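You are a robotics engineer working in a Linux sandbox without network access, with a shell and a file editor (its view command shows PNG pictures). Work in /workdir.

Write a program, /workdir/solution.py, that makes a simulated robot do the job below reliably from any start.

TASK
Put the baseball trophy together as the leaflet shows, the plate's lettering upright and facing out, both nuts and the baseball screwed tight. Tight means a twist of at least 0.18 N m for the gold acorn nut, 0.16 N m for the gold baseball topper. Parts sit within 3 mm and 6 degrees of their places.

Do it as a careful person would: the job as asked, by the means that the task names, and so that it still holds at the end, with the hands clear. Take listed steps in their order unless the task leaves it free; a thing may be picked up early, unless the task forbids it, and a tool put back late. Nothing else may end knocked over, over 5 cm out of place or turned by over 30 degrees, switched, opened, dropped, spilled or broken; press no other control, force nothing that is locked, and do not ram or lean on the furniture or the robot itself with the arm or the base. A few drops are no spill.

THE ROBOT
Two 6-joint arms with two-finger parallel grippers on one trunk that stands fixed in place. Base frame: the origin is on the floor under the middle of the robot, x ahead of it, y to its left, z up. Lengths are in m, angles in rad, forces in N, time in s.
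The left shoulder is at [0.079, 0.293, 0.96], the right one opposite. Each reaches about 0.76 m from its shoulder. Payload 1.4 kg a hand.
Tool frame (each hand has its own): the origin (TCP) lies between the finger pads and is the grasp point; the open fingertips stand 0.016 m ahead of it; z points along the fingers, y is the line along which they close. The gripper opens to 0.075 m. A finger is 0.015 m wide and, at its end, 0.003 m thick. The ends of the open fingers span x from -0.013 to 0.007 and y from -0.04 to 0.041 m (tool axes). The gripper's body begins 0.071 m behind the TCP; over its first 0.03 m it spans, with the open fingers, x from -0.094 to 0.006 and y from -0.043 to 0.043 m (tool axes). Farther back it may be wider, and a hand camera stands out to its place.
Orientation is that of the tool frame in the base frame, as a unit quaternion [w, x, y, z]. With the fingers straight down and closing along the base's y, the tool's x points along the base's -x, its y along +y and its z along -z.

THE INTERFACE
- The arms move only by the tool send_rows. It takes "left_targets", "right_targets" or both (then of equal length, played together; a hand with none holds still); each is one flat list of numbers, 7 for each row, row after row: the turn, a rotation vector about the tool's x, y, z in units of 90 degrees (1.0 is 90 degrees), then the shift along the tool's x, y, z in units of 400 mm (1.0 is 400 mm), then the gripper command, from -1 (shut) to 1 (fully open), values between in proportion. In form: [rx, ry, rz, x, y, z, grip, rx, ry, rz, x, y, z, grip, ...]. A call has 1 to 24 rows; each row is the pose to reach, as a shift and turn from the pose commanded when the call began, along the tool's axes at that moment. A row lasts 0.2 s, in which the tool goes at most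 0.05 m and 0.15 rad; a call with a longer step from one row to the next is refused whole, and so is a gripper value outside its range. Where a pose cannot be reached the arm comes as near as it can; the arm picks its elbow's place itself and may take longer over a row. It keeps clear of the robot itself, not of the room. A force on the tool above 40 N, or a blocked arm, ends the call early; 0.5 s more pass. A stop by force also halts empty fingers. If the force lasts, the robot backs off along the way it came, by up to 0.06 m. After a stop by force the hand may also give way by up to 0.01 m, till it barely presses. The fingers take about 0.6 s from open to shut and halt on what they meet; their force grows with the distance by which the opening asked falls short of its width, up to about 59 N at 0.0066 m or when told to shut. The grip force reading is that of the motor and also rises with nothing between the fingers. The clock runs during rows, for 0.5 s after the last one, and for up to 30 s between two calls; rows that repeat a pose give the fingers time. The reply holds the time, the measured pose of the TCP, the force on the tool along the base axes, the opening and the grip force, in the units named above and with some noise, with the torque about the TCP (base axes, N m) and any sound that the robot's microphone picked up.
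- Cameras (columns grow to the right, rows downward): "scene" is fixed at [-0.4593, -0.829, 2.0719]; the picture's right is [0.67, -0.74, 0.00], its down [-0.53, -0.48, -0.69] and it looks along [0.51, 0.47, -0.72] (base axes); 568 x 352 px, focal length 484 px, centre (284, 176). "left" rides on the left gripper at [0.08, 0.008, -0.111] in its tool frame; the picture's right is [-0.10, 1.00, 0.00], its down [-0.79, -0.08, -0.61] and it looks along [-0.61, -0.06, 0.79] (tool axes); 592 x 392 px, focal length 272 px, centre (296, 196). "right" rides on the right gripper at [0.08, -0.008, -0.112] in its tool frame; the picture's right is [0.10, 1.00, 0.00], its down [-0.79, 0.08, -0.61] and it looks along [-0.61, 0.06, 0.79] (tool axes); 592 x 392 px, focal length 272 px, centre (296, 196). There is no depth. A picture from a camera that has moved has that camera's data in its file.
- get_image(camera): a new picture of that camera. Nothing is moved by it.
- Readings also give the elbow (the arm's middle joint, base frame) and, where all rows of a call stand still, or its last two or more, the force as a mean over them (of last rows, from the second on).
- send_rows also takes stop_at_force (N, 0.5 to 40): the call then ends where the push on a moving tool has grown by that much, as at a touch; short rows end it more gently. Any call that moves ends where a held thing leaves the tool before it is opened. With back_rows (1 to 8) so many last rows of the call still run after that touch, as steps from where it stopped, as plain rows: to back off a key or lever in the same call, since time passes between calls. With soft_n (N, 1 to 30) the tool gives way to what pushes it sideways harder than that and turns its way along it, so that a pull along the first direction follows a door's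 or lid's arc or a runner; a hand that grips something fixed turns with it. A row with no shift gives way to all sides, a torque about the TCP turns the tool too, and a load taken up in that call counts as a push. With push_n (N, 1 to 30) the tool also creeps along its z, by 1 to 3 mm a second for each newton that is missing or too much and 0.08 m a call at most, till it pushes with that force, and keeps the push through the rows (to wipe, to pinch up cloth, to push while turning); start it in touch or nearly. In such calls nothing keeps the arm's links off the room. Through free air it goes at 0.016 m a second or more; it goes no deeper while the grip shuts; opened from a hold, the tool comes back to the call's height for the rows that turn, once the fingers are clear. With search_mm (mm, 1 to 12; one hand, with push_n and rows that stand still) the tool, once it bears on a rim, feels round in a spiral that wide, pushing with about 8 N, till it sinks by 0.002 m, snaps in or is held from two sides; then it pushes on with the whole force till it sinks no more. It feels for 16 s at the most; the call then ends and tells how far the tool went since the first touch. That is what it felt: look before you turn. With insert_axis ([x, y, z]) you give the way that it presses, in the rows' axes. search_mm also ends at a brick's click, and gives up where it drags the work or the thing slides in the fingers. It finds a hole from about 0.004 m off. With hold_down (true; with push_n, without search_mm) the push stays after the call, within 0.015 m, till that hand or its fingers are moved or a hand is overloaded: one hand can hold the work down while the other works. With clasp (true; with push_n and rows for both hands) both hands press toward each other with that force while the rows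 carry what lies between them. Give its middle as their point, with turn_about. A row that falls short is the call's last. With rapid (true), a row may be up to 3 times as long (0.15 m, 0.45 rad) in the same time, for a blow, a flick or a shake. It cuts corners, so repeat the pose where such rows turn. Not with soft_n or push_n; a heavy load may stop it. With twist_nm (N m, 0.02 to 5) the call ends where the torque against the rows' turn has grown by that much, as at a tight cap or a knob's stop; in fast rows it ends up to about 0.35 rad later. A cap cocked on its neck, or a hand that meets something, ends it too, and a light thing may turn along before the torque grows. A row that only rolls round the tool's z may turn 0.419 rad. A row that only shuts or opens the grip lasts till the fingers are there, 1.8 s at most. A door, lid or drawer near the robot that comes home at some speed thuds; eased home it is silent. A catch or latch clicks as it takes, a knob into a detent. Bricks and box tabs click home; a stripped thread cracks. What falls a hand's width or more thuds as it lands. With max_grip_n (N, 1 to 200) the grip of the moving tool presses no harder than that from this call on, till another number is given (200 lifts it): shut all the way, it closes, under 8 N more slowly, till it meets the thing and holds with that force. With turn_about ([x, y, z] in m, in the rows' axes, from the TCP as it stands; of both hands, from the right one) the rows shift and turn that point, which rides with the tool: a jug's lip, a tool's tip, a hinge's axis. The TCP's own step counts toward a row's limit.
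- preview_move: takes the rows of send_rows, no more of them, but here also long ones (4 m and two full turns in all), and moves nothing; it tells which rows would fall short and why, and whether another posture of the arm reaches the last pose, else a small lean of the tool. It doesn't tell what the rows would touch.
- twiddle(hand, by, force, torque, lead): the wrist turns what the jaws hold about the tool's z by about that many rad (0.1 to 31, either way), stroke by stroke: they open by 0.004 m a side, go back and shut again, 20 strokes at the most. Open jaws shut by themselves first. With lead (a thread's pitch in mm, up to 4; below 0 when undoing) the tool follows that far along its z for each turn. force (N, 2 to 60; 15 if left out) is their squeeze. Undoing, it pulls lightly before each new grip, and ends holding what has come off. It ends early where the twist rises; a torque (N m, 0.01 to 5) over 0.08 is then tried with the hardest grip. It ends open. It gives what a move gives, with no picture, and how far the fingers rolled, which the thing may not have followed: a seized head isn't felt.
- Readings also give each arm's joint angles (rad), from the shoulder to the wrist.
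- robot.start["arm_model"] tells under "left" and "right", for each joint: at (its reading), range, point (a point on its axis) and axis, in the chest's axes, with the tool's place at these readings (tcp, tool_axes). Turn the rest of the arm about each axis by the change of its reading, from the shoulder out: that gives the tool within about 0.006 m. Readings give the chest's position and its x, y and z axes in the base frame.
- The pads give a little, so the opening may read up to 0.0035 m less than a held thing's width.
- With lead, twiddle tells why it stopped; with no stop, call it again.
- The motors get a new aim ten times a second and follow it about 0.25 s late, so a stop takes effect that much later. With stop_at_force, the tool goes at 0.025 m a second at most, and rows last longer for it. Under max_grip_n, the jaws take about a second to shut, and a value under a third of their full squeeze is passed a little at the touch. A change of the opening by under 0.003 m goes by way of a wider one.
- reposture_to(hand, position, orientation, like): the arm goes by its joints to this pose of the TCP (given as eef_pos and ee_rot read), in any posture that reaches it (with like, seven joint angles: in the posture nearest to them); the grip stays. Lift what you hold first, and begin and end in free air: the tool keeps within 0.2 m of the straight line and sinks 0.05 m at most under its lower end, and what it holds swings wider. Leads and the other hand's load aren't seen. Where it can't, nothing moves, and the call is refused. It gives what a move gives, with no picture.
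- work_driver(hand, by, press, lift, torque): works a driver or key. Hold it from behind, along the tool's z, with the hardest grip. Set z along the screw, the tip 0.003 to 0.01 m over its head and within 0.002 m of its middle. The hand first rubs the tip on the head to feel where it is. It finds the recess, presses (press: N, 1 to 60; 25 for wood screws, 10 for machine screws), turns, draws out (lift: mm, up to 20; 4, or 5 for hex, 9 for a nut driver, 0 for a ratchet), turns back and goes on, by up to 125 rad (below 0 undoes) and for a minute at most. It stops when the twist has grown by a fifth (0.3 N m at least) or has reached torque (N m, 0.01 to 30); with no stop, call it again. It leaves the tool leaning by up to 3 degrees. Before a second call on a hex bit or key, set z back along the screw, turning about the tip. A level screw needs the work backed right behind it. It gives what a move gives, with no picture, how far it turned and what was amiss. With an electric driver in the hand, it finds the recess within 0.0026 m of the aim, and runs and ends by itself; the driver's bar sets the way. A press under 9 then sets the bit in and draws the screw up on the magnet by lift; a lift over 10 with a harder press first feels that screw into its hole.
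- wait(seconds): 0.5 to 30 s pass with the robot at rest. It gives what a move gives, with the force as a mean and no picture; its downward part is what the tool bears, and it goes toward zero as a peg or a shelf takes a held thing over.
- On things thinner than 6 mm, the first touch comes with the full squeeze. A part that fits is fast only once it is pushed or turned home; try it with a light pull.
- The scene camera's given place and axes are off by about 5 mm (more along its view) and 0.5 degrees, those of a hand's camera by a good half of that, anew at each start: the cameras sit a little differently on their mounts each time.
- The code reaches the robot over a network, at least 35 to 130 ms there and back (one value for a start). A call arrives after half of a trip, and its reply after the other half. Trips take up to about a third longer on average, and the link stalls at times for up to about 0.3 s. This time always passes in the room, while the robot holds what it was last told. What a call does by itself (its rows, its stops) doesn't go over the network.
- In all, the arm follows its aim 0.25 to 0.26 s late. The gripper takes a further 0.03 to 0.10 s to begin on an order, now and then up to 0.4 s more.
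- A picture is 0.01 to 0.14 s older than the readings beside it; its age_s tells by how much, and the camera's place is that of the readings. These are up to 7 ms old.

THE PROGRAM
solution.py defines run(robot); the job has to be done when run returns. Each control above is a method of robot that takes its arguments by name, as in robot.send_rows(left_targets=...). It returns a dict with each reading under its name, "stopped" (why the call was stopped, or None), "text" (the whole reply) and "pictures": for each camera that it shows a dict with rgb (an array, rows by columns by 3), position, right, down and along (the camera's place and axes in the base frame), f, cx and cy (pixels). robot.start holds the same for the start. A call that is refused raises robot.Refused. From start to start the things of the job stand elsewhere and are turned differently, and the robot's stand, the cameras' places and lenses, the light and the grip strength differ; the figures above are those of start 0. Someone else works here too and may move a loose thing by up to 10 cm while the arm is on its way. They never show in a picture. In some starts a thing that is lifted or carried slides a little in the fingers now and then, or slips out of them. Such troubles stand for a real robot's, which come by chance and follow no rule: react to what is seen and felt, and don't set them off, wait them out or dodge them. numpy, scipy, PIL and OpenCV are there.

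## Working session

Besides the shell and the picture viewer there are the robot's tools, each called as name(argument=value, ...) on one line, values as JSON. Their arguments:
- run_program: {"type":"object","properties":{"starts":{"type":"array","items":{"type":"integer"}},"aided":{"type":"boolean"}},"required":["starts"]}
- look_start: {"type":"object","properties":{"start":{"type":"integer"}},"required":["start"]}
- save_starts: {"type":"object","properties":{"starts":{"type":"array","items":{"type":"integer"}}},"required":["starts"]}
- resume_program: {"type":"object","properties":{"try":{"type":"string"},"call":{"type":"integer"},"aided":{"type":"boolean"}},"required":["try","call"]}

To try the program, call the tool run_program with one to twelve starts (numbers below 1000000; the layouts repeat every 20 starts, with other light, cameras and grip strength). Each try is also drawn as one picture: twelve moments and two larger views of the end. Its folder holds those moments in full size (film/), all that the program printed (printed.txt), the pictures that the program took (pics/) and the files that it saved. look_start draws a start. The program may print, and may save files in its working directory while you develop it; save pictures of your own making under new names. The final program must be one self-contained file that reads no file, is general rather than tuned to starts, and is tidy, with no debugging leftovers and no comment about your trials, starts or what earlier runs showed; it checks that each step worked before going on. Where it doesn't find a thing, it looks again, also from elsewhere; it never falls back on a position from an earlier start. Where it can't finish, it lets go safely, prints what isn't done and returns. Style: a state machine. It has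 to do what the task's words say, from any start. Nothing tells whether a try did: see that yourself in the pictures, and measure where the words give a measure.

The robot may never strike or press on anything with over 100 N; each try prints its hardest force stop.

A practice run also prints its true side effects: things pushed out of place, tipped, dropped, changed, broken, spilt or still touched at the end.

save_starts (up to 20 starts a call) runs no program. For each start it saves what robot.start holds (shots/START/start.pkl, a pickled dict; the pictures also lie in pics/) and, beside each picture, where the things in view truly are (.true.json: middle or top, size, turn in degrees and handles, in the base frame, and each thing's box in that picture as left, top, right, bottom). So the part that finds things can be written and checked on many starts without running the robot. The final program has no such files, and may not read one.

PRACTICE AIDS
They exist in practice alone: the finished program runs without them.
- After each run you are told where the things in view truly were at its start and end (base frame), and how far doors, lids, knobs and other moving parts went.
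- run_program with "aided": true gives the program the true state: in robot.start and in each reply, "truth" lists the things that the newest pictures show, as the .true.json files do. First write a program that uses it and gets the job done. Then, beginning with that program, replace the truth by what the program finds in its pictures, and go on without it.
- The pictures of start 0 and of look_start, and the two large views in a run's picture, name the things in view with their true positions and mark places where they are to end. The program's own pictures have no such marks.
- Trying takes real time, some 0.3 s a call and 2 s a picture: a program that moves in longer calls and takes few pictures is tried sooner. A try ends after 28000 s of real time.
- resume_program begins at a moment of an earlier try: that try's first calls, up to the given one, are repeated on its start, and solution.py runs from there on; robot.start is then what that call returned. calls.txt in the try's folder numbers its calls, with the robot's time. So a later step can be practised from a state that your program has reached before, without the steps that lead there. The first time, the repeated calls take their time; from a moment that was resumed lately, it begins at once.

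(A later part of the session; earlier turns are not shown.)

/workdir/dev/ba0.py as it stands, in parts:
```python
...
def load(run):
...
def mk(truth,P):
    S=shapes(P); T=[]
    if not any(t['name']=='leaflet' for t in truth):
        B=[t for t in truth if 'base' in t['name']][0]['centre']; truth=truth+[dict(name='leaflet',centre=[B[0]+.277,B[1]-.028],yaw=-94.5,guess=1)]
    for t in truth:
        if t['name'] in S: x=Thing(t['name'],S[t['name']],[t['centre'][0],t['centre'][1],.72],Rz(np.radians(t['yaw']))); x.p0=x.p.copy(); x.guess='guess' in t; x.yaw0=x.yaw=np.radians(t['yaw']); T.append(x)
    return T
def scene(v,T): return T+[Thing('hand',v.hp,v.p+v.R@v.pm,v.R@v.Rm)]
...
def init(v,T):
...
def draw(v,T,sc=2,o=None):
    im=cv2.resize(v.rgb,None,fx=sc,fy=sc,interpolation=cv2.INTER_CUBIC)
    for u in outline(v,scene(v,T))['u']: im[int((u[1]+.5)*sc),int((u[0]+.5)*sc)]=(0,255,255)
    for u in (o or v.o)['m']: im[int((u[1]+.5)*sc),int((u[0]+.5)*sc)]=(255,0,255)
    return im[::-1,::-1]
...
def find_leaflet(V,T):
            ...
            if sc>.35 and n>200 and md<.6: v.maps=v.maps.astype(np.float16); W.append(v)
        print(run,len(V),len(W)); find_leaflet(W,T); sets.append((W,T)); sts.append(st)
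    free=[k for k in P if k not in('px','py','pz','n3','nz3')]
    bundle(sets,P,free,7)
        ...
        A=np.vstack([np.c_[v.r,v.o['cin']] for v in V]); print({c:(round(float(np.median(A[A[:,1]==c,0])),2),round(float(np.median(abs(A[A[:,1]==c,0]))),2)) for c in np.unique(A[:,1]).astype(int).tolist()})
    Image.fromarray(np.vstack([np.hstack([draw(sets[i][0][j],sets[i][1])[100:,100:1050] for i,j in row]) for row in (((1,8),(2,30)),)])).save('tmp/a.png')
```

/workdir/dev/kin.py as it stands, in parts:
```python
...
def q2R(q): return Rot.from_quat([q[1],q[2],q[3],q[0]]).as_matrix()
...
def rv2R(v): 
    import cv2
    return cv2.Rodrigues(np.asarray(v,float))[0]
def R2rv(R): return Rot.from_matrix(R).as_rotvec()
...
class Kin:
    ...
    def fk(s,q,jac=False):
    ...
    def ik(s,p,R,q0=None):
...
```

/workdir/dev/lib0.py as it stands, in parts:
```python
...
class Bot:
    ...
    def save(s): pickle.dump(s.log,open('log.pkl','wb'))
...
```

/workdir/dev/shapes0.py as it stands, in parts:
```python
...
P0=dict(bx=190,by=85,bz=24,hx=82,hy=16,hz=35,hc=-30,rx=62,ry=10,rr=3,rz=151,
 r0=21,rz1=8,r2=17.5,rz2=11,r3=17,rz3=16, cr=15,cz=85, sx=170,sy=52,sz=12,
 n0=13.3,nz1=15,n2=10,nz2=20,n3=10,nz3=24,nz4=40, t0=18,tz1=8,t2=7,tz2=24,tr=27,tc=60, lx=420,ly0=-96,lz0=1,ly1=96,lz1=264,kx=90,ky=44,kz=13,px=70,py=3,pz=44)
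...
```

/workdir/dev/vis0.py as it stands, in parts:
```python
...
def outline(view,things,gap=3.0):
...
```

```bash
cd /workdir; cat > tmp/t5.py <<'E'
import sys; sys.path.insert(0,'dev')
from ba0 import *
P=dict(P0); P.update({'bx': 189.5, 'by': 83.26, 'bz': 21.86, 'hx': 81.31, 'hy': 15.12, 'hz': 32.15, 'hc': -29.99, 'rx': 62.29, 'ry': 9.52, 'rr': 2.9, 'rz': 150.22})
ims=[]
for run in ('008_start2','008_start3','008_start10'):
    st,V,truth=load('runs/'+run); T=mk(truth,P); T0=[t for t in T if t.name!='leaflet']
    print([t['name'] for t in truth if 'leaf' in t['name']])
    for i in (6,10,14,34,38,42):
        v=V[i]
        try: print(run,i,np.round(init(v,T0),2),1000*(v.p-v.p0),np.degrees(R2rv(v.R@v.R0.T)),np.round(v.wb,2),v.level)
        except Exception as e: print(e); continue
        if i in (10,38):
            im=v.rgb.copy()
            for u in outline(v,scene(v,T))['u']: im[int(u[1]+.5),int(u[0]+.5)]=(0,255,255)
            ims.append(im[::-1,::-1])
Image.fromarray(np.vstack([np.hstack(ims[0::2]),np.hstack(ims[1::2])])).save('tmp/a.png')
E
python3 tmp/t5.py
```

```text
[]
008_start2 6 [  0.5 291.    0.3] [-4.52  7.3  -5.43] [ 0.3  -0.87  1.51] [-0.13 -0.23] 115.18396
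008_start2 10 [  0.47 207.     0.34] [-7.99  2.95 -7.81] [ 0.85 -1.46  2.09] [-0.13 -0.23] 115.5802
008_start2 14 [  0.59 209.     0.26] [-5.57  5.57 -7.03] [ 0.37 -1.42  1.86] [-0.12 -0.23] 118.89052
008_start2 34 [  0.73 284.     0.44] [ 9.38 -0.49  1.34] [-1.78  1.96 -0.08] [-0.12 -0.2 ] 138.58704
008_start2 38 [  0.65 167.     0.52] [ 5.48 -2.44  0.21] [-2.3   0.41 -0.07] [-0.12 -0.21] 128.30621
008_start2 42 [ 0.7 67.   0.2] [ 1.19 -5.53  4.06] [-1.02  0.32 -0.28] [-0.12 -0.21] 122.79665
[]
008_start3 6 [  0.48 336.     0.41] [ 7.56 -9.59 -0.53] [-1.7   4.7  -2.47] [-0.11 -0.15] 110.78903
008_start3 10 [  0.49 230.     0.47] [10.07 -6.33  1.23] [-2.84  4.84 -2.52] [-0.12 -0.16] 102.03692
008_start3 14 [  0.56 417.     0.31] [ 3.99 -8.09 -3.06] [-2.57  4.22 -2.71] [-0.11 -0.15] 103.083275
008_start3 34 [  0.63 164.     0.26] [-12.22  -3.24  -3.84] [ 1.67 -5.77  1.56] [-0.1  -0.18] 111.81343
008_start3 38 [  0.59 189.     0.36] [-13.92   1.29   3.42] [ 1.95 -5.1   0.86] [-0.1  -0.18] 118.140366
008_start3 42 [  0.66 209.     0.44] [-11.01  -2.46  -7.78] [ 0.99 -6.11  1.02] [-0.1  -0.18] 113.38122
[]
008_start10 6 [  0.66 329.     0.27] [-1.04  8.11 -6.86] [-0.98 -1.65 -0.81] [-0.1  -0.18] 119.98782
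008_start10 10 [  0.8  241.     0.24] [-3.13  6.94 -9.88] [-0.75 -2.21 -0.53] [-0.09 -0.18] 126.668175
008_start10 14 [  0.66 299.     0.29] [-0.94  6.98 -7.96] [-0.88 -1.67 -0.68] [-0.09 -0.18] 110.10591
008_start10 34 [  0.58 234.     0.33] [-4.15  2.62 -5.39] [ 0.33 -3.41  0.53] [-0.11 -0.18] 129.61386
tuple index out of range
008_start10 42 [ 0.6  72.    0.37] [-6.85  3.65  3.18] [ 1.77 -2.55  0.4 ] [-0.12 -0.18] 143.41289/workdir/dev/vis0.py:86: RuntimeWarning: Mean of empty slice.
  sc=(lookup(view,o['cin'],o['u']-2*o['n']+S)*lookup(view,o['cout'],o['u']+2.5*o['n']+S)).mean(1)
numpy/_core/_methods.py:136: RuntimeWarning: invalid value encountered in divide
  ret = um.true_divide(
Traceback (most recent call last):
  File "/workdir/tmp/t5.py", line 16, in <module>
    Image.fromarray(np.vstack([np.hstack(ims[0::2]),np.hstack(ims[1::2])])).save('tmp/a.png')
                    ~~~~~~~~~^^^^^^^^^^^^^^^^^^^^^^^^^^^^^^^^^^^^^^^^^^^^^
ValueError: all the input array dimensions except for the concatenation axis must match exactly, but along dimension 1, the array at index 0 has size 1776 and the array at index 1 has size 1184
```

View /workdir/tmp/a.png

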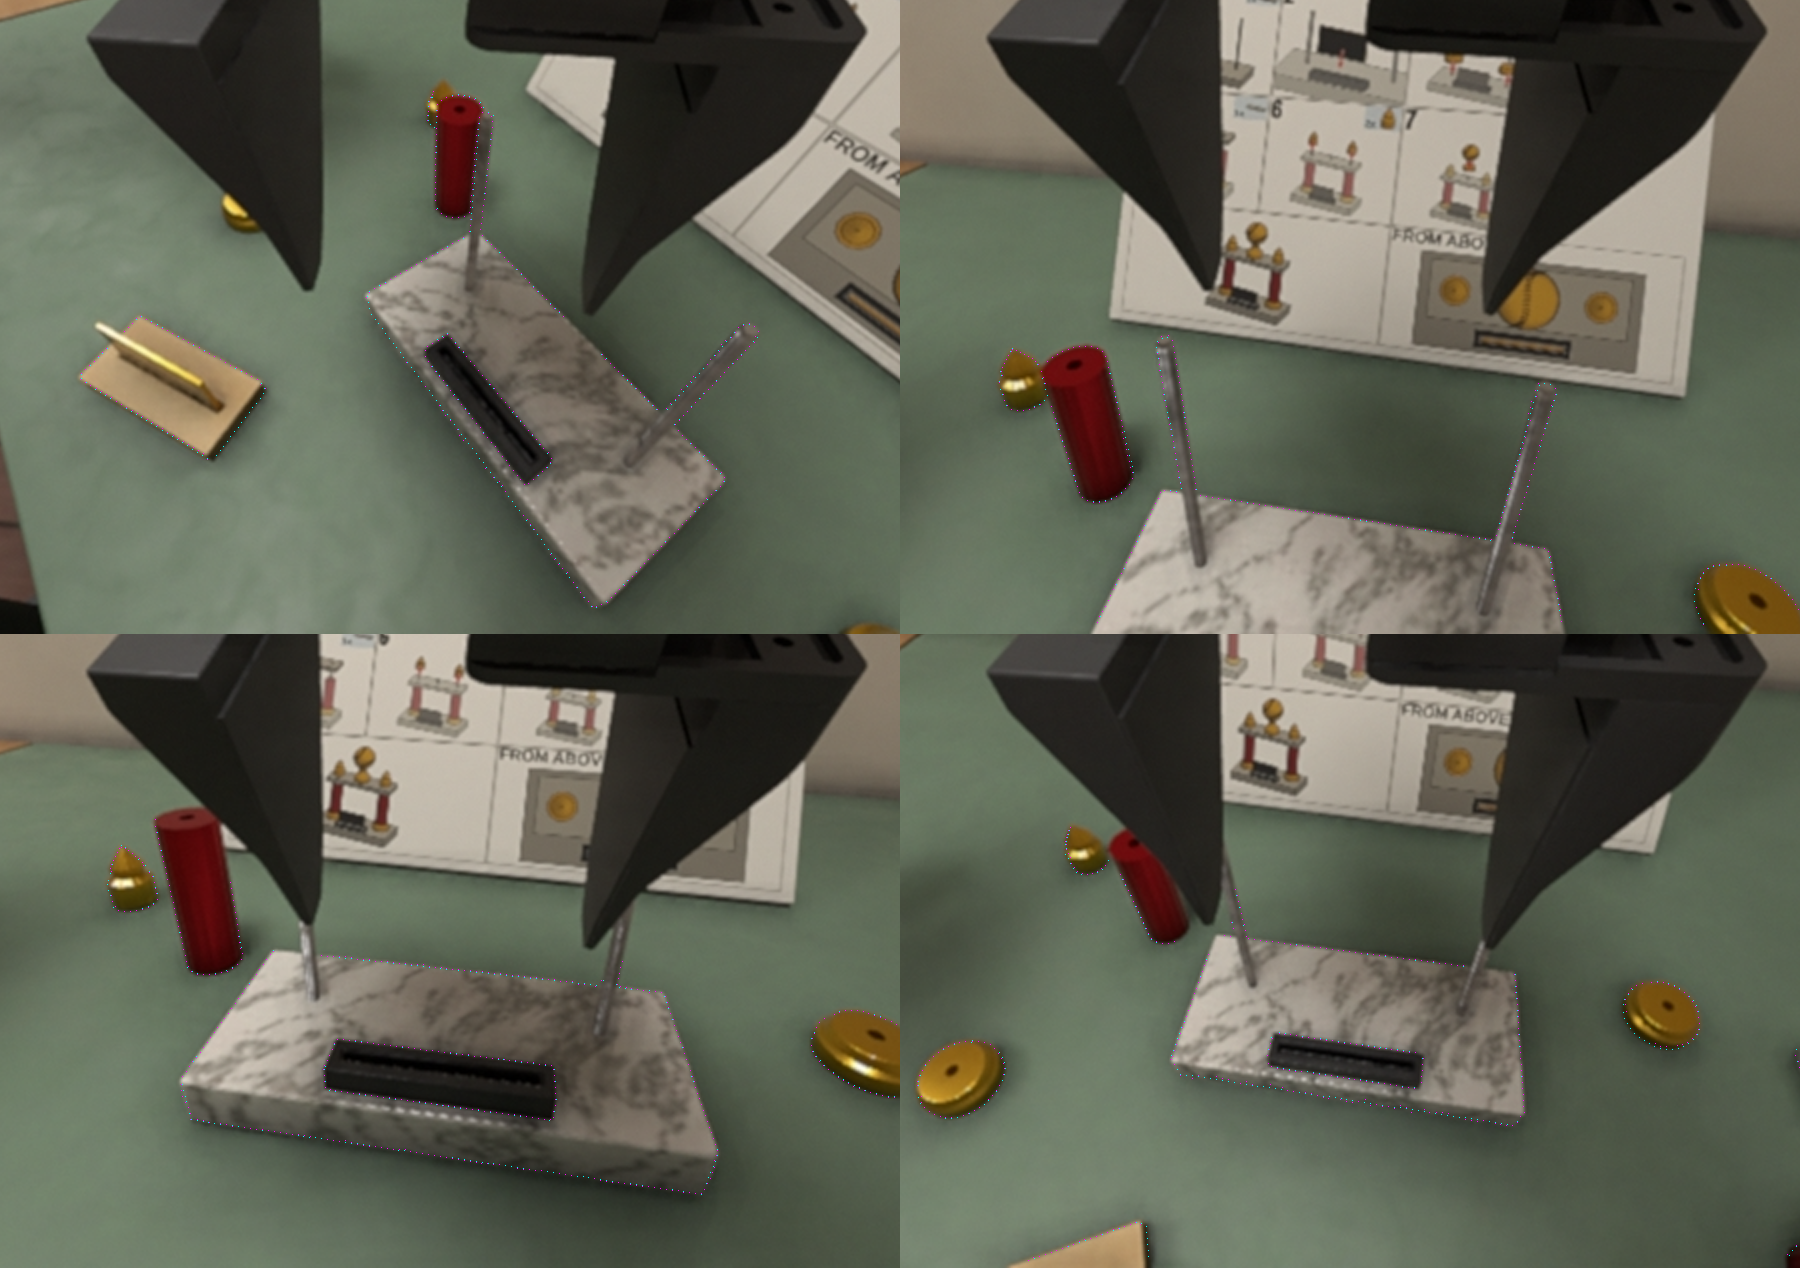

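```bash
cd /workdir; cat > tmp/t6.py <<'E'
import sys; sys.path.insert(0,'dev')
from kin import *
import pickle
from scipy.optimize import least_squares
np.set_printoptions(linewidth=220,suppress=True,precision=2)
D=pickle.load(open('tmp/poses.pkl','rb'))
def grav(k,q):
    R=np.eye(3); t=np.zeros(3); A=[];P=[]
    for i in range(6):
        A.append(R@k.ax[i]); P.append(R@k.pt[i]+t); Ri=rv2R(k.ax[i]*(q[i]-k.at[i])); t=t+R@(k.pt[i]-Ri@k.pt[i]); R=R@Ri
    tcp=R@k.tcp+t; Rt=R@k.R0
    C=[(1,(P[1]+P[2])/2,1.47),(2,(P[2]+P[3])/2,.98),(3,P[4],.47),(4,P[5],.4),(5,tcp+Rt@[-.04,0,-.09],.6)]
    return np.array([sum(m*9.81*np.cross(c-P[j],[0,0,-1])@A[j] for l,c,m in C if l>=j) for j in range(6)])
for st,V in D:
  for h in ('right','left'):
    k=Kin(st,h); W=[v for v in V if v['hand']==h]
    if len(W)<10: continue
    for v in W:
        rd=v['rd']; q=np.array(rd[h+'_joint angles'])[J]; Rt=q2R(rd[h+'_ee_rot']); pt=np.array(rd[h+'_eef_pos'])
        v['mR']=Rt.T@v['R0']; v['mp']=Rt.T@(v['p0']-pt); v['q0']=q
    mR=Rot.from_matrix([v['mR'] for v in W]).mean().as_matrix(); mp=np.mean([v['mp'] for v in W],0)
    for v in W:
        Rt=v['R0']@mR.T; v['q']=k.ik(v['p0']-Rt@mp,Rt,v['q0'])[0]; v['tau']=grav(k,v['q']); v['lag']=k.ik(*v['cmd'],v['q'])[0]-v['q']
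        v['L']=np.linalg.cholesky(np.linalg.inv(np.linalg.inv(v['H'])*1.0+np.diag([.0001**2]*3+[.0002**2]*3))).T
    for model in ('off','off+g','off+g+lag','off+g+sgn','off+g+scale','off+g+geo'):
        def res(x,raw=False):
            out=[]
            for v in W:
                dq=x[:6].copy()
                if '+g' in model: dq+=x[12:18]*v['tau']
                if 'lag' in model: dq+=x[18:24]*np.tanh(v['lag']/.003)
                if 'sgn' in model: dq+=x[18:24]*np.tanh(v['tau']/.05)
                if 'scale' in model: dq+=x[18:24]*(v['q']-k.at)
                p,R=k.fk(v['q']+dq); pc=p+R@(mp+x[6:9]); Rc=R@rv2R(x[9:12])@mR
                if 'geo' in model: Q=rv2R(x[21:24]); pc=Q@(pc-k.pt[0])+k.pt[0]+x[18:21]; Rc=Q@Rc
                e=np.r_[pc-v['p'],R2rv(Rc@v['R'].T)]; out.append(e if raw else v['L']@e)
            return np.array(out) if raw else np.r_[np.concatenate(out),x/np.r_[[.05]*6,[.004]*3,[.02]*3,[.01]*6,[.01]*6]]
        s=least_squares(res,np.zeros(24),loss='soft_l1',x_scale=.01); e=res(s.x,True)
        print(h,len(W),'%-12s cost %6.1f'%(model,s.cost),'med',1000*np.median(abs(e[:,:3]),0),np.degrees(np.median(abs(e[:,3:]),0)),'| q',np.degrees(s.x[:6]),'m',1000*s.x[6:9],np.degrees(s.x[9:12]),'g',1000*s.x[12:18] if model=='off+g' else '',1000*s.x[18:] if len(model)>5 else '') if model in('off',) else print('      %-12s cost %6.1f'%(model,s.cost),1000*(s.x[12:18] if model=='off+g' else s.x[18:]))
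E
python3 tmp/t6.py
```

```text
right 19 off          cost  408.2 med [0.84 0.93 0.69] [0.16 0.21 0.1 ] | q [ 0.13 -0.03  0.67 -1.15  0.07  0.45] m [ 5.55 -0.04 -2.74] [-0.12 -0.81  0.05] g  
      off+g        cost  346.0 [ -0.     1.34   0.68   7.68 -20.65  -0.32]
      off+g+lag    cost  270.9 [-3.2  -0.46 -0.16  0.34 -2.5  -0.94]
      off+g+sgn    cost  338.6 [-0.   -0.69  0.52  1.53  3.31 -7.77]
      off+g+scale  cost  332.9 [-2.71  3.12 -1.87  0.3   5.78 -2.65]
      off+g+geo    cost  245.5 [  0.14  -1.33  -0.6   -0.08 -19.71   0.04]
right 17 off          cost  159.3 med [1.33 1.2  0.47] [0.13 0.06 0.12] | q [ 0.68  0.34  1.08 -2.07  0.47 -0.61] m [ 1.16  4.63 -2.04] [ 0.02 -0.17 -0.78] g  
      off+g        cost  143.3 [-0.    1.95 -9.73 18.34  5.75  1.  ]
      off+g+lag    cost   53.1 [-2.77 -0.5   0.2  -0.31 -1.62 -0.18]
      off+g+sgn    cost  136.4 [ 0.   -1.02  1.75 -1.46 13.46 18.46]
      off+g+scale  cost  134.6 [ -9.93  11.08  -6.54 -19.03 -10.32  -0.98]
      off+g+geo    cost  130.0 [  1.21   5.27  -6.3   -0.82 -21.83   0.22]
right 17 off          cost  500.1 med [1.01 1.84 0.79] [0.16 0.17 0.21] | q [-1.79  2.56 -1.32  3.19 -0.78  0.67] m [-0.6  -3.12 -3.65] [-0.18  0.56  0.62] g  
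      off+g        cost  462.5 [-0.   -0.77 -0.67 22.37  5.74  1.39]
      off+g+lag    cost  319.3 [-4.6  -1.45 -3.2  -5.37 -0.07 -1.05]
      off+g+sgn    cost  452.9 [ 0.    1.15 -0.82  0.93 11.61 31.66]
      off+g+scale  cost  364.9 [-21.38 191.    36.24  69.64 -23.04  -0.66]
      off+g+geo    cost  285.0 [ 18.67  -3.67 -15.45  -8.14 -19.31  -0.27]
left 10 off          cost  185.0 med [1.17 1.4  2.42] [0.17 0.26 0.14] | q [ 0.19 -2.37  5.25 -8.59  0.61  1.43] m [13.63 -0.21 -8.97] [ 1.28 -0.74 -0.12] g  
      off+g        cost  144.6 [-0.    4.34  3.59 13.99  1.18 -0.97]
      off+g+lag    cost  123.6 [-3.05  3.46  2.23 -0.17  1.12  0.32]
      off+g+sgn    cost  140.5 [ -0.    -1.84   1.58   3.42   6.72 -28.47]
      off+g+scale  cost  135.9 [11.52  7.39  5.72 21.59 -1.63  7.66]
      off+g+geo    cost   59.5 [-22.95  -8.48   0.07  -0.31   0.71   0.6 ]
right 28 off          cost  752.3 med [0.79 1.25 1.17] [0.11 0.11 0.12] | q [-0.36  1.19  0.4   0.07  0.03 -2.53] m [-0.58  1.07 -7.18] [ 0.02 -0.4  -0.53] g  
      off+g        cost  695.4 [-0.   -0.56 14.96 -5.49 66.89  0.73]
      off+g+lag    cost  526.5 [-3.33 -1.92 -0.3  -0.43 -0.39 -1.02]
      off+g+sgn    cost  683.3 [ 0.    0.9  -1.72  4.27  9.44  3.86]
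      off+g+scale  cost  631.9 [-15.05 -23.04   6.18  -1.05  -1.58  -2.44]
      off+g+geo    cost  324.7 [  8.58   1.97  -5.41   0.55 -15.96  -0.16]
left 19 off          cost  363.6 med [1.2  1.15 0.99] [0.07 0.11 0.15] | q [-1.09  1.96  0.53 -0.38 -3.06 -1.57] m [  0.65   6.54 -10.36] [-0.21 -0.21 -0.4 ] g  
      off+g        cost  324.3 [ -0.    -0.36 -11.25  34.15   4.04   1.64]
      off+g+lag    cost  219.6 [-3.21 -0.73  0.02 -0.05 -0.3  -1.19]
      off+g+sgn    cost  284.6 [ 0.    0.71  1.52 11.87 -4.83 10.64]
      off+g+scale  cost  316.1 [  0.03 -10.69  -6.86   4.07   3.04   1.51]
      off+g+geo    cost  253.2 [ 8.79  4.67  0.27  7.47 -8.73  0.52]
right 24 off          cost  333.2 med [0.72 0.73 1.48] [0.1  0.27 0.1 ] | q [ 0.51  0.63 -0.25 -0.04  2.2   1.11] m [-2.53  4.01  3.54] [ 0.13 -0.15 -0.33] g  
      off+g        cost  331.2 [ 0.    0.28 -1.32 -4.57 -0.67  1.82]
      off+g+lag    cost  203.2 [-3.01 -1.43  0.06 -0.2  -1.45 -0.41]
      off+g+sgn    cost  328.0 [ 0.    0.54  0.57 -0.34 -3.17 15.67]
      off+g+scale  cost  291.9 [-11.59 -69.69  -7.86 -22.68   1.89   0.66]
      off+g+geo    cost  197.3 [  2.36   2.47  -3.33   1.29 -19.75   0.34]
right 26 off          cost  863.6 med [1.14 2.11 3.15] [0.1  0.34 0.1 ] | q [-1.18  2.5  -0.04  0.96  0.16 -1.5 ] m [  1.68   1.33 -14.41] [ 0.32 -0.29 -0.5 ] g  
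      off+g        cost  778.8 [  0.    -1.93  25.45  -7.75 -17.84  -2.01]
      off+g+lag    cost  699.2 [-3.3  -0.67  1.44  1.42 -0.73 -0.88]
      off+g+sgn    cost  767.4 [  0.     1.73  -1.96   1.29 -11.65  -6.12]
      off+g+scale  cost  669.6 [-18.7  -10.4    0.58  11.93  40.65  -0.18]
      off+g+geo    cost  316.9 [ 11.23   2.26 -18.6    3.65 -16.85  -0.13]
```

```bash
cd /workdir; python3 - <<'E'
s=open('dev/ba0.py').read()
s=s.replace("n>200","n>150").replace("find_leaflet(W,T); sets.append((W,T))","sets.append((W,T0))").replace("'n3','nz3')]","'n3','nz3','lx','ly0','lz0','ly1','lz1','rr')]")
s=s[:s.index("    Image.fromarray(np.vstack([np.hstack([draw(sets")]
open('dev/ba0.py','w').write(s)
s=open('tmp/t6.py').read()
s=s.replace("('off','off+g','off+g+lag','off+g+sgn','off+g+scale','off+g+geo')","('off','off+g','off+g+lag','off+g+scale','off+g+geo')").replace("dq=x[:6].copy()","dq=x[:6]-np.array([3.2,.8,.3,.3,1,.8])*1e-3*np.tanh(v['lag']/.003)")
open('tmp/t6.py','w').write(s)
E
python3 dev/ba0.py 2>/dev/null; python3 tmp/t6.py
```

```text
005_start16 23 23
008_start2 56 40
008_start3 56 38
008_start6 56 50
008_start10 56 34
008_start14 56 38
res {1: (18532, 0.03, 0.2), 2: (7823, 0.03, 0.22), 3: (18154, 0.02, 0.15), 4: (6795, 0.02, 0.15), 5: (9451, -0.02, 0.15), 6: (5309, 0.36, 0.45)}
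{'bx': 189.71, 'by': 83.26, 'bz': 21.81, 'hx': 81.46, 'hy': 15.17, 'hz': 32.04, 'hc': -29.94, 'rx': 61.93, 'ry': 9.82, 'rz': 148.95, 'r0': 20.25, 'rz1': 7.71, 'r2': 18.43, 'rz2': 10.88, 'r3': 16.48, 'rz3': 14.08, 'cr': 14.04, 'cz': 83.68, 'sx': 169.18, 'sy': 50.5, 'sz': 10.9, 'n0': 12.61, 'nz1': 16.57, 'n2': 7.93, 'nz2': 20.82, 'nz4': 38.98, 't0': 19.17, 'tz1': 9.32, 't2': 6.23, 'tz2': 23.28, 'tr': 26.23, 'tc': 58.57, 'kx': 89.41, 'ky': 43.5, 'kz': 11.65}
{1: (-0.06, 0.28), 2: (0.03, 0.24), 3: (-0.04, 0.17), 4: (0.05, 0.19), 5: (0.02, 0.14), 6: (-0.02, 0.22)}
{1: (0.09, 0.18), 2: (0.18, 0.21), 3: (0.05, 0.13), 4: (0.13, 0.15), 5: (-0.06, 0.16), 6: (0.66, 0.67)}
{1: (0.06, 0.19), 2: (0.16, 0.24), 3: (0.03, 0.14), 4: (0.16, 0.17), 5: (0.03, 0.15), 6: (0.47, 0.49)}
{1: (0.02, 0.19), 2: (-0.05, 0.22), 3: (-0.0, 0.17), 4: (-0.07, 0.14), 5: (0.03, 0.14), 6: (0.34, 0.54)}
{1: (-0.07, 0.2), 2: (-0.13, 0.18), 3: (0.09, 0.13), 4: (-0.12, 0.13), 5: (-0.07, 0.12), 6: (0.53, 0.55)}
{1: (0.06, 0.2), 2: (0.28, 0.29), 3: (0.03, 0.15), 4: (0.04, 0.12), 5: (-0.02, 0.15), 6: (0.31, 0.33)}
right 19 off          cost  333.5 med [1.33 0.69 0.69] [0.22 0.27 0.05] | q [ 0.12 -0.05  0.85 -1.42  0.22  0.49] m [ 5.29  0.07 -3.94] [-0.22 -0.56  0.03] g  
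      off+g        cost  263.4 [ -0.     1.37   1.02   3.45 -10.64   0.08]
      off+g+lag    cost  245.4 [ 0.14  0.38  0.32  0.89 -1.42  0.16]
      off+g+scale  cost  262.6 [ 0.29 -1.17 -0.74 -2.04  3.78  0.21]
      off+g+geo    cost  151.6 [ -2.1   -1.38   1.12  -1.49 -19.75   0.02]
right 21 off          cost  114.6 med [1.16 0.62 0.92] [0.05 0.2  0.06] | q [ 0.9  -0.06  0.07 -0.52  0.63 -0.53] m [-0.93  3.79  5.27] [-0.15 -0.08 -0.65] g  
      off+g        cost   97.6 [ 0.    0.86 -8.98 18.2   1.35  0.5 ]
      off+g+lag    cost   76.5 [ 0.6   0.38  0.28  0.08 -0.63  0.77]
      off+g+scale  cost   72.5 [ 11.35  -1.44 -15.55 -23.51  -0.09   2.01]
      off+g+geo    cost   36.2 [ -6.17   1.38  -1.55  -6.36 -17.42  -0.01]
left 19 off          cost  334.9 med [2.01 2.45 2.75] [0.26 0.31 0.05] | q [-0.38  1.7   0.99  0.22 -2.33 -0.52] m [-9.4   0.19 -7.79] [-0.53  0.    0.01] g  
      off+g        cost  256.0 [  0.    -3.03  13.56  -8.17 -10.6    0.29]
      off+g+lag    cost  235.6 [-1.6  -2.2  -2.13 -1.84  0.94 -0.72]
      off+g+scale  cost  221.4 [-20.16  -5.12   2.77  22.05  10.32  -7.5 ]
      off+g+geo    cost   56.8 [ 12.56  -2.63  -4.47   6.43 -20.42   0.42]
right 21 off          cost  777.1 med [1.73 1.85 2.22] [0.09 0.45 0.09] | q [-1.99  3.3  -1.47  3.04 -1.06  0.53] m [-0.63 -3.24 -9.05] [-0.27  0.38  0.6 ] g  
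      off+g        cost  756.6 [ 0.   -0.36 15.93 -2.44 -2.89  0.06]
      off+g+lag    cost  655.4 [-1.05 -0.21 -2.48 -5.2   2.08 -0.19]
      off+g+scale  cost  670.5 [-16.67 102.78  14.07  32.97   3.83   0.27]
      off+g+geo    cost  208.0 [ 15.01  -2.65 -13.49  -5.3  -15.48  -0.43]
left 17 off          cost  373.6 med [0.43 3.08 2.09] [0.21 0.14 0.09] | q [-0.14 -3.81  4.8  -6.85  0.44  1.11] m [ 8.86 -0.49  0.86] [ 1.18 -0.55 -0.03] g  
      off+g        cost  257.8 [ -0.     6.6  -23.95  40.14  -2.05  -1.41]
      off+g+lag    cost  235.1 [ 2.16 -1.13 -1.98 -0.2   0.29  0.11]
      off+g+scale  cost  202.4 [ 27.09   8.62  -5.21  15.67 -25.39   9.74]
      off+g+geo    cost   78.0 [-25.66  -0.36  -0.98   1.68   1.87   0.14]
right 28 off          cost  582.9 med [0.59 0.64 1.22] [0.12 0.16 0.04] | q [-0.32  1.5  -0.01  0.26  0.08 -2.51] m [ 0.23  1.12 -7.22] [-0.01 -0.42 -0.55] g  
      off+g        cost  531.8 [-0.   -0.67 12.15 -3.23 54.24  2.6 ]
      off+g+lag    cost  503.3 [-0.29 -1.76 -0.75 -0.56  0.31 -0.41]
      off+g+scale  cost  470.9 [-16.76 -16.83   2.61   4.03   1.29  -2.43]
      off+g+geo    cost  126.1 [  7.15   2.12  -3.19   2.17 -18.94  -0.1 ]
left 22 off          cost  299.2 med [0.86 0.75 1.24] [0.06 0.21 0.05] | q [-1.26  1.48  0.08  0.47 -3.16 -1.63] m [ 0.8   4.85 -5.04] [-0.34 -0.23 -0.32] g  
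      off+g        cost  244.5 [ 0.    0.52 -5.87 32.18  2.53  3.9 ]
      off+g+lag    cost  238.9 [-0.04 -0.2  -0.14  0.5   0.53 -0.38]
      off+g+scale  cost  241.5 [ -0.21 -26.75   0.68   3.86   5.01  -0.02]
      off+g+geo    cost  121.8 [  6.6    4.07  -4.61   5.82 -14.36   0.65]
right 28 off          cost  334.5 med [2.93 0.47 4.22] [0.08 0.77 0.05] | q [ 0.33  1.61 -0.65 -0.41  1.66  0.94] m [-3.45  3.64 -4.68] [ 0.16 -0.11 -0.32] g  
      off+g        cost  321.0 [ -0.     0.37   6.77 -14.8    2.59  -1.28]
      off+g+lag    cost  303.6 [-0.22 -0.37 -0.01 -0.91 -0.45  0.47]
      off+g+scale  cost  223.3 [ -8.21 -76.38   0.92 -15.02   0.16   0.64]
      off+g+geo    cost   88.1 [  0.62   2.56  -5.76   1.51 -19.25   0.34]
right 27 off          cost  764.8 med [1.08 2.05 3.64] [0.08 0.46 0.08] | q [-1.28  2.69  0.06  0.67  0.19 -1.5 ] m [  0.52   1.57 -17.16] [ 0.31 -0.02 -0.53] g  
      off+g        cost  693.3 [  0.    -2.08  16.54 -10.17 -59.87   0.01]
      off+g+lag    cost  685.0 [ 0.01 -0.22  0.82  0.86  0.33 -0.26]
      off+g+scale  cost  566.3 [-19.97  12.71   9.15  28.99  77.11  -1.52]
      off+g+geo    cost  172.8 [ 12.89   2.94 -15.21   1.52 -16.15  -0.1 ]
left 11 off          cost   78.8 med [0.95 0.61 0.55] [0.12 0.11 0.07] | q [-0.69  0.37  0.19 -0.34 -2.4   0.88] m [ 3.74  0.78 -1.67] [-0.23 -0.64 -0.24] g  
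      off+g        cost   71.0 [ 0.   -1.05  4.21  8.38 -2.89  1.22]
      off+g+lag    cost   56.9 [ 1.05  0.38 -0.24  1.12  0.04 -0.79]
      off+g+scale  cost   62.9 [ -3.51  -1.14 -15.86  -0.99   1.61  -6.95]
      off+g+geo    cost   47.7 [  1.21   2.6  -10.06   5.64 -23.96   0.31]
```

```bash
cd /workdir; cat > tmp/t7.py <<'E'
exec(open('tmp/t6.py').read().split("    for model in")[0]+"""    for v in W:
        Rt=v['R']@mR.T; pt=v['p']-Rt@mp; p0,R0=k.fk(v['q']); v['e']=np.r_[1000*(pt-p0),np.degrees(R2rv(Rt@R0.T))]; v['pt']=p0
    G=sorted(W,key=lambda v:-v['n'])[:9]
    if st is D[2][0] or (st is D[5][0] and h=='right'):
        print(h)
        for v in sorted(G,key=lambda v:v['q'][0]): print(v['n'],v['pt'],v['q'],v['e'],v['tau'][1:5])
    print(h,'mean',np.mean([v['e'] for v in G],0),'std',np.std([v['e'] for v in G],0))
""")
E
python3 tmp/t7.py
```

```text
right mean [-3.39  1.23  0.46  0.17 -1.43 -0.34] std [1.16 1.33 0.68 0.1  0.21 0.12]
right mean [-6.08  9.23 -4.45  0.2  -1.26  1.81] std [1.83 0.95 0.83 0.1  0.14 0.13]
left mean [ 4.97 -4.71 -4.29 -2.46  1.46  0.03] std [1.49 1.69 2.18 0.37 0.3  0.37]
right
364 [ 0.35 -0.03  0.95] [0.7  0.56 1.21 1.29 1.57 0.52] [  0.3  -13.64  -6.22  -1.96   4.23  -2.89] [9.49 5.14 0.29 0.01]
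352 [ 0.4  -0.04  0.92] [ 0.72  0.68  1.13  1.24  1.57 -0.79] [  2.24 -15.26  -7.59  -2.41   4.11  -2.9 ] [10.36  5.15  0.3  -0.02]
314 [ 0.32 -0.05  0.92] [0.73 0.25 1.79 0.78 1.55 0.26] [  1.38 -16.2  -10.11  -1.82   4.81  -2.72] [7.43 5.4  0.67 0.02]
353 [0.37 0.01 0.93] [0.74 0.58 1.28 1.03 1.55 0.48] [  0.62 -15.47  -9.65  -1.98   4.62  -2.5 ] [9.93 5.41 0.57 0.02]
352 [0.37 0.02 0.92] [0.74 0.61 1.25 1.03 1.56 0.5 ] [  0.82 -15.44  -9.81  -1.98   4.47  -2.61] [10.1   5.41  0.57  0.02]
414 [ 0.34 -0.05  0.95] [ 0.78  0.36  1.49  1.07  1.59 -0.37] [  1.61 -15.2   -9.51  -2.58   4.32  -2.66] [ 8.27  5.37  0.52 -0.02]
368 [ 0.3  -0.    0.94] [0.8  0.45 1.45 1.14 1.57 0.88] [  2.69 -15.92  -6.91  -2.31   4.26  -3.17] [8.74 5.18 0.35 0.02]
356 [ 0.31 -0.04  0.97] [ 0.82  0.3   1.53  1.09  1.58 -0.12] [  1.24 -14.92  -9.23  -2.83   4.29  -2.7 ] [ 7.79  5.37  0.52 -0.01]
311 [0.29 0.03 0.95] [0.95 0.7  0.98 1.42 1.56 0.02] [  5.17 -17.13  -7.32  -3.42   3.5   -3.4 ] [10.36  5.04  0.23  0.01]
right mean [  1.79 -15.47  -8.48  -2.37   4.29  -2.84] std [1.39 0.9  1.38 0.49 0.35 0.27]
left
224 [0.31 0.5  0.93] [-0.6   0.5   1.43  1.39  1.55 -0.78] [-8.18 10.44 -3.91  2.86 -5.4   1.67] [ 8.64  4.67 -0.14 -0.  ]
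214 [0.38 0.48 0.93] [-0.42  0.35  1.62  1.03  1.58 -0.73] [-5.07  4.95  3.    1.56 -5.8   1.08] [ 8.01  5.19  0.4  -0.02]
247 [0.4  0.47 0.96] [-0.38  0.38  1.44  1.17  1.58 -0.89] [-6.12  6.85  4.49  1.25 -5.61  1.36] [ 8.31  5.27  0.42 -0.02]
255 [0.33 0.33 0.96] [-0.13  0.24  1.65  1.34  1.57  0.01] [-1.21 -1.24 -1.69  0.28 -6.44  1.61] [6.8  4.86 0.02 0.  ]
257 [0.33 0.33 0.96] [-0.12  0.24  1.64  1.34  1.57  0.01] [-1.08 -2.13 -1.83  0.3  -6.46  1.41] [6.82 4.85 0.02 0.  ]
312 [0.36 0.34 0.97] [-0.08  0.25  1.59  1.27  1.57 -0.34] [-1.17 -2.79 -0.1  -0.28 -6.1   1.18] [ 7.11  5.06  0.21 -0.01]
364 [0.38 0.33 0.92] [-0.07  0.38  1.63  1.14  1.57 -0.22] [-1.24 -1.99 -1.58 -0.34 -6.28  1.46] [ 7.96  4.93  0.17 -0.  ]
382 [0.42 0.28 0.91] [0.05 0.51 1.44 1.18 1.56 0.06] [-0.05 -4.45 -1.48 -1.04 -6.26  1.42] [9.01 4.97 0.17 0.01]
376 [0.41 0.28 0.92] [0.05 0.49 1.46 1.17 1.58 0.06] [-0.3  -4.03 -1.32 -1.01 -6.24  1.39] [ 8.86  5.    0.2  -0.  ]
left mean [-2.71  0.62 -0.49  0.4  -6.07  1.4 ] std [2.78 5.06 2.47 1.21 0.35 0.18]
right mean [-1.36 -2.92 -2.53 -1.37  0.77  2.65] std [1.27 1.19 1.33 0.39 0.26 0.13]
left mean [-2.58  8.44 -5.05 -1.61  2.59 -0.54] std [1.28 1.49 0.78 0.31 0.29 0.31]
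right mean [ 1.78  6.51 -7.88 -1.21 -1.97 -0.8 ] std [1.72 0.77 0.99 0.1  0.13 0.18]
right
363 [ 0.4  -0.01  0.93] [ 0.72  0.86  0.81  1.4   1.57 -0.11] [  2.49 -11.18  -1.95  -2.58   1.98   0.61] [11.31  5.08  0.28 -0.  ]
373 [ 0.39 -0.01  0.92] [ 0.73  0.89  0.79  1.42  1.56 -0.09] [ 0.83 -9.61 -2.56 -2.69  2.11  0.87] [11.47  5.05  0.24  0.  ]
430 [0.34 0.01 0.95] [0.78 0.66 1.04 1.35 1.57 0.6 ] [-0.53 -8.81 -3.53 -2.81  1.29  0.81] [10.16  5.12  0.3   0.01]
401 [ 0.32 -0.    0.92] [0.81 0.35 1.64 0.82 1.56 0.35] [  2.15 -11.1   -6.53  -3.07   1.39   0.27] [8.3  5.45 0.68 0.02]
424 [0.36 0.05 0.92] [0.81 0.7  1.1  1.11 1.56 0.57] [ 0.67 -9.22 -5.72 -3.11  1.5   0.71] [10.69  5.4   0.55  0.02]
424 [0.35 0.05 0.93] [0.83 0.8  0.88 1.34 1.56 0.58] [ 0.95 -8.35 -4.01 -2.99  1.48  0.75] [11.1   5.16  0.35  0.02]
427 [0.35 0.05 0.93] [0.83 0.8  0.88 1.34 1.56 0.58] [ 0.91 -8.44 -4.09 -2.97  1.44  0.76] [11.1   5.16  0.35  0.02]
313 [0.3  0.04 0.94] [0.87 0.55 1.28 1.2  1.57 0.96] [  3.05 -11.27  -4.01  -3.05   1.15   0.6 ] [9.54 5.19 0.34 0.02]
326 [0.35 0.15 0.92] [0.91 0.89 0.81 1.17 1.54 1.34] [  2.9  -11.57  -9.83  -3.46   0.8    0.47] [11.86  5.43  0.61  0.04]
right mean [ 1.49 -9.95 -4.69 -2.97  1.46  0.65] std [1.14 1.25 2.25 0.24 0.37 0.18]
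left mean [-1.97 -0.96 -1.01 -2.36 -1.2   1.56] std [1.33 1.04 1.27 0.23 0.4  0.35]
```

```bash
cd /workdir; ls; ls dev tmp runs; wc -l dev/*.py solution.py; cat dev/kin.py; cat dev/lib0.py
```

```text
dev
pics
runs
shots
solution.py
start0
tmp
dev:
__pycache__
ba0.py
kin.py
lib0.py
shapes0.py
vis0.py

runs:
002_start1
003_start16
004_start16
005_start16
006_start16
007_start16
008_start10
008_start14
008_start2
008_start3
008_start6

tmp:
a.png
b.png
fing.py
fing2.py
fing3.py
fing4.py
m_scene_0.png
m_scene_1.png
mont.py
mv.py
poses.pkl
t1.py
t2.py
t3.py
t5.py
t6.py
t7.py
  119 dev/ba0.py
   43 dev/kin.py
   42 dev/lib0.py
   25 dev/shapes0.py
  113 dev/vis0.py
   26 solution.py
  368 total
import numpy as np
from scipy.spatial.transform import Rotation as Rot
def q2R(q): return Rot.from_quat([q[1],q[2],q[3],q[0]]).as_matrix()
def R2q(R):
    q=Rot.from_matrix(R).as_quat(); return [float(q[3]),float(q[0]),float(q[1]),float(q[2])]
DOWN=np.diag([-1.,1,-1])
def rv2R(v): 
    import cv2
    return cv2.Rodrigues(np.asarray(v,float))[0]
def R2rv(R): return Rot.from_matrix(R).as_rotvec()
def Rz(a): return rv2R([0,0,a])
def Ry(a): return rv2R([0,a,0])
def Rx(a): return rv2R([a,0,0])
J=[0,1,3,4,5,6]
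class Kin:
    def __init__(s,start,h):
        m=start['arm_model'][h]
        s.at=np.array(m['at'])[J]; s.rng=np.array(m['range'])[J]
        c=np.array(start['chest position'])
        s.pt=np.array(m['point'])[J]+c; s.ax=np.array(m['axis'])[J]; s.ax/=np.linalg.norm(s.ax,axis=1)[:,None]
        s.tcp=np.array(m['tcp'])+c; 
        s.R0=Rot.from_matrix(np.array(m['tool_axes']).T).as_matrix()
    def fk(s,q,jac=False):
        R=np.eye(3); t=np.zeros(3); A=[];P=[]
        for i in range(6):
            A.append(R@s.ax[i]); P.append(R@s.pt[i]+t)
            Ri=rv2R(s.ax[i]*(q[i]-s.at[i]))
            t=t+R@(s.pt[i]-Ri@s.pt[i]); R=R@Ri
        p=R@s.tcp+t
        if jac:
            A=np.array(A);P=np.array(P)
            return p,R@s.R0,np.vstack([np.cross(A,p-P).T,A.T])
        return p,R@s.R0
    def ik(s,p,R,q0=None):
        q=np.array(s.at if q0 is None else q0,float)
        for it in range(60):
            pp,RR,Jm=s.fk(q,True)
            e=np.r_[p-pp,R2rv(R@RR.T)]
            if np.abs(e).max()<1e-5: return q,True
            dq=Jm.T@np.linalg.solve(Jm@Jm.T+1e-4*np.eye(6),e)
            q=q+dq*min(1,0.4/np.abs(dq).max())
        return q,False
    def margin(s,q): return min((q-s.rng[:,0]).min(),(s.rng[:,1]-q).min())
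import sys; sys.path.insert(0,'/workdir/dev')
from kin import *
import pickle, time
class Bot:
    def __init__(s,robot):
        s.r=robot; st=robot.start; s.last=st; s.log=[]
        s.kin={h:Kin(st,h) for h in ('left','right')}
        s.cmd={h:s.kin[h].fk(s.kin[h].at) for h in s.kin}
        s.g={h:1. for h in s.kin}
        s.rec('start',{},st)
    def rec(s,name,args,r):
        if name not in ("get_image","preview_move"): s.last=r
        s.log.append((name,args,{h:s.cmd[h] for h in s.cmd},{k:v for k,v in r.items()}))
        extra=[k for k,v in r.items() if not any(k.startswith(x) for x in ('left_','right_','chest','time_s','text','pictures','truth','stopped','arm_model','taken')) and 'allow a turn' not in k]
        if extra or r.get('stopped'): print('  !',len(s.log)-1,name,r.get('stopped'),{k:r[k] for k in extra})
    def save(s): pickle.dump(s.log,open('log.pkl','wb'))
    def call(s,name,**a):
        r=getattr(s.r,name)(**a); s.rec(name,a,r); return r
    def q(s,h): return np.array(s.last[h+'_joint angles'])[J]
    def pose(s,h): return np.array(s.last[h+'_eef_pos']),q2R(s.last[h+'_ee_rot'])
    def rows(s,h,poses,g=None,**kw):
        if g is not None: s.g[h]=g
        while poses:
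            ch,poses=poses[:24],poses[24:]
            p0,R0=s.cmd[h]; rows=[]
            for p,R in ch: rows+=list(R2rv(R0.T@R)/(np.pi/2))+list(R0.T@(p-p0)/0.4)+[s.g[h]]
            s.cmd[h]=ch[-1]
            r=s.call('send_rows',**{h+'_targets':[float(x) for x in rows]},**kw)
        return r
    def move(s,h,p,R=None,g=None,step=0.04,astep=0.12,hold=0,**kw):
        p0,R0=s.cmd[h]; p=np.array(p,float); R=R0 if R is None else R
        rv=R2rv(R0.T@R); n=int(max(np.linalg.norm(p-p0)/step,np.linalg.norm(rv)/astep))+1
        poses=[(p0+(p-p0)*i/n,R0@rv2R(rv*i/n)) for i in range(1,n+1)]
        q=s.q(h)
        for pp,RR in poses:
            q,ok=s.kin[h].ik(pp,RR,q)
            if not ok or s.kin[h].margin(q)<0.02: print('UNREACHABLE',h,np.round(pp,3),np.round(q,2)); return None
        return s.rows(h,poses+[poses[-1]]*hold,g,**kw)
    def pic(s,c): return s.call('get_image',camera=c)['pictures'][c]
    def err(s,h):
        p,R=s.pose(h); return np.round((p-s.cmd[h][0])*1000,1),np.round(np.degrees(R2rv(R@s.cmd[h][1].T)),1)
def ori(yaw,pitch,roll=0): return Rz(yaw)@Ry(-pitch)@Rz(roll)@DOWN
```

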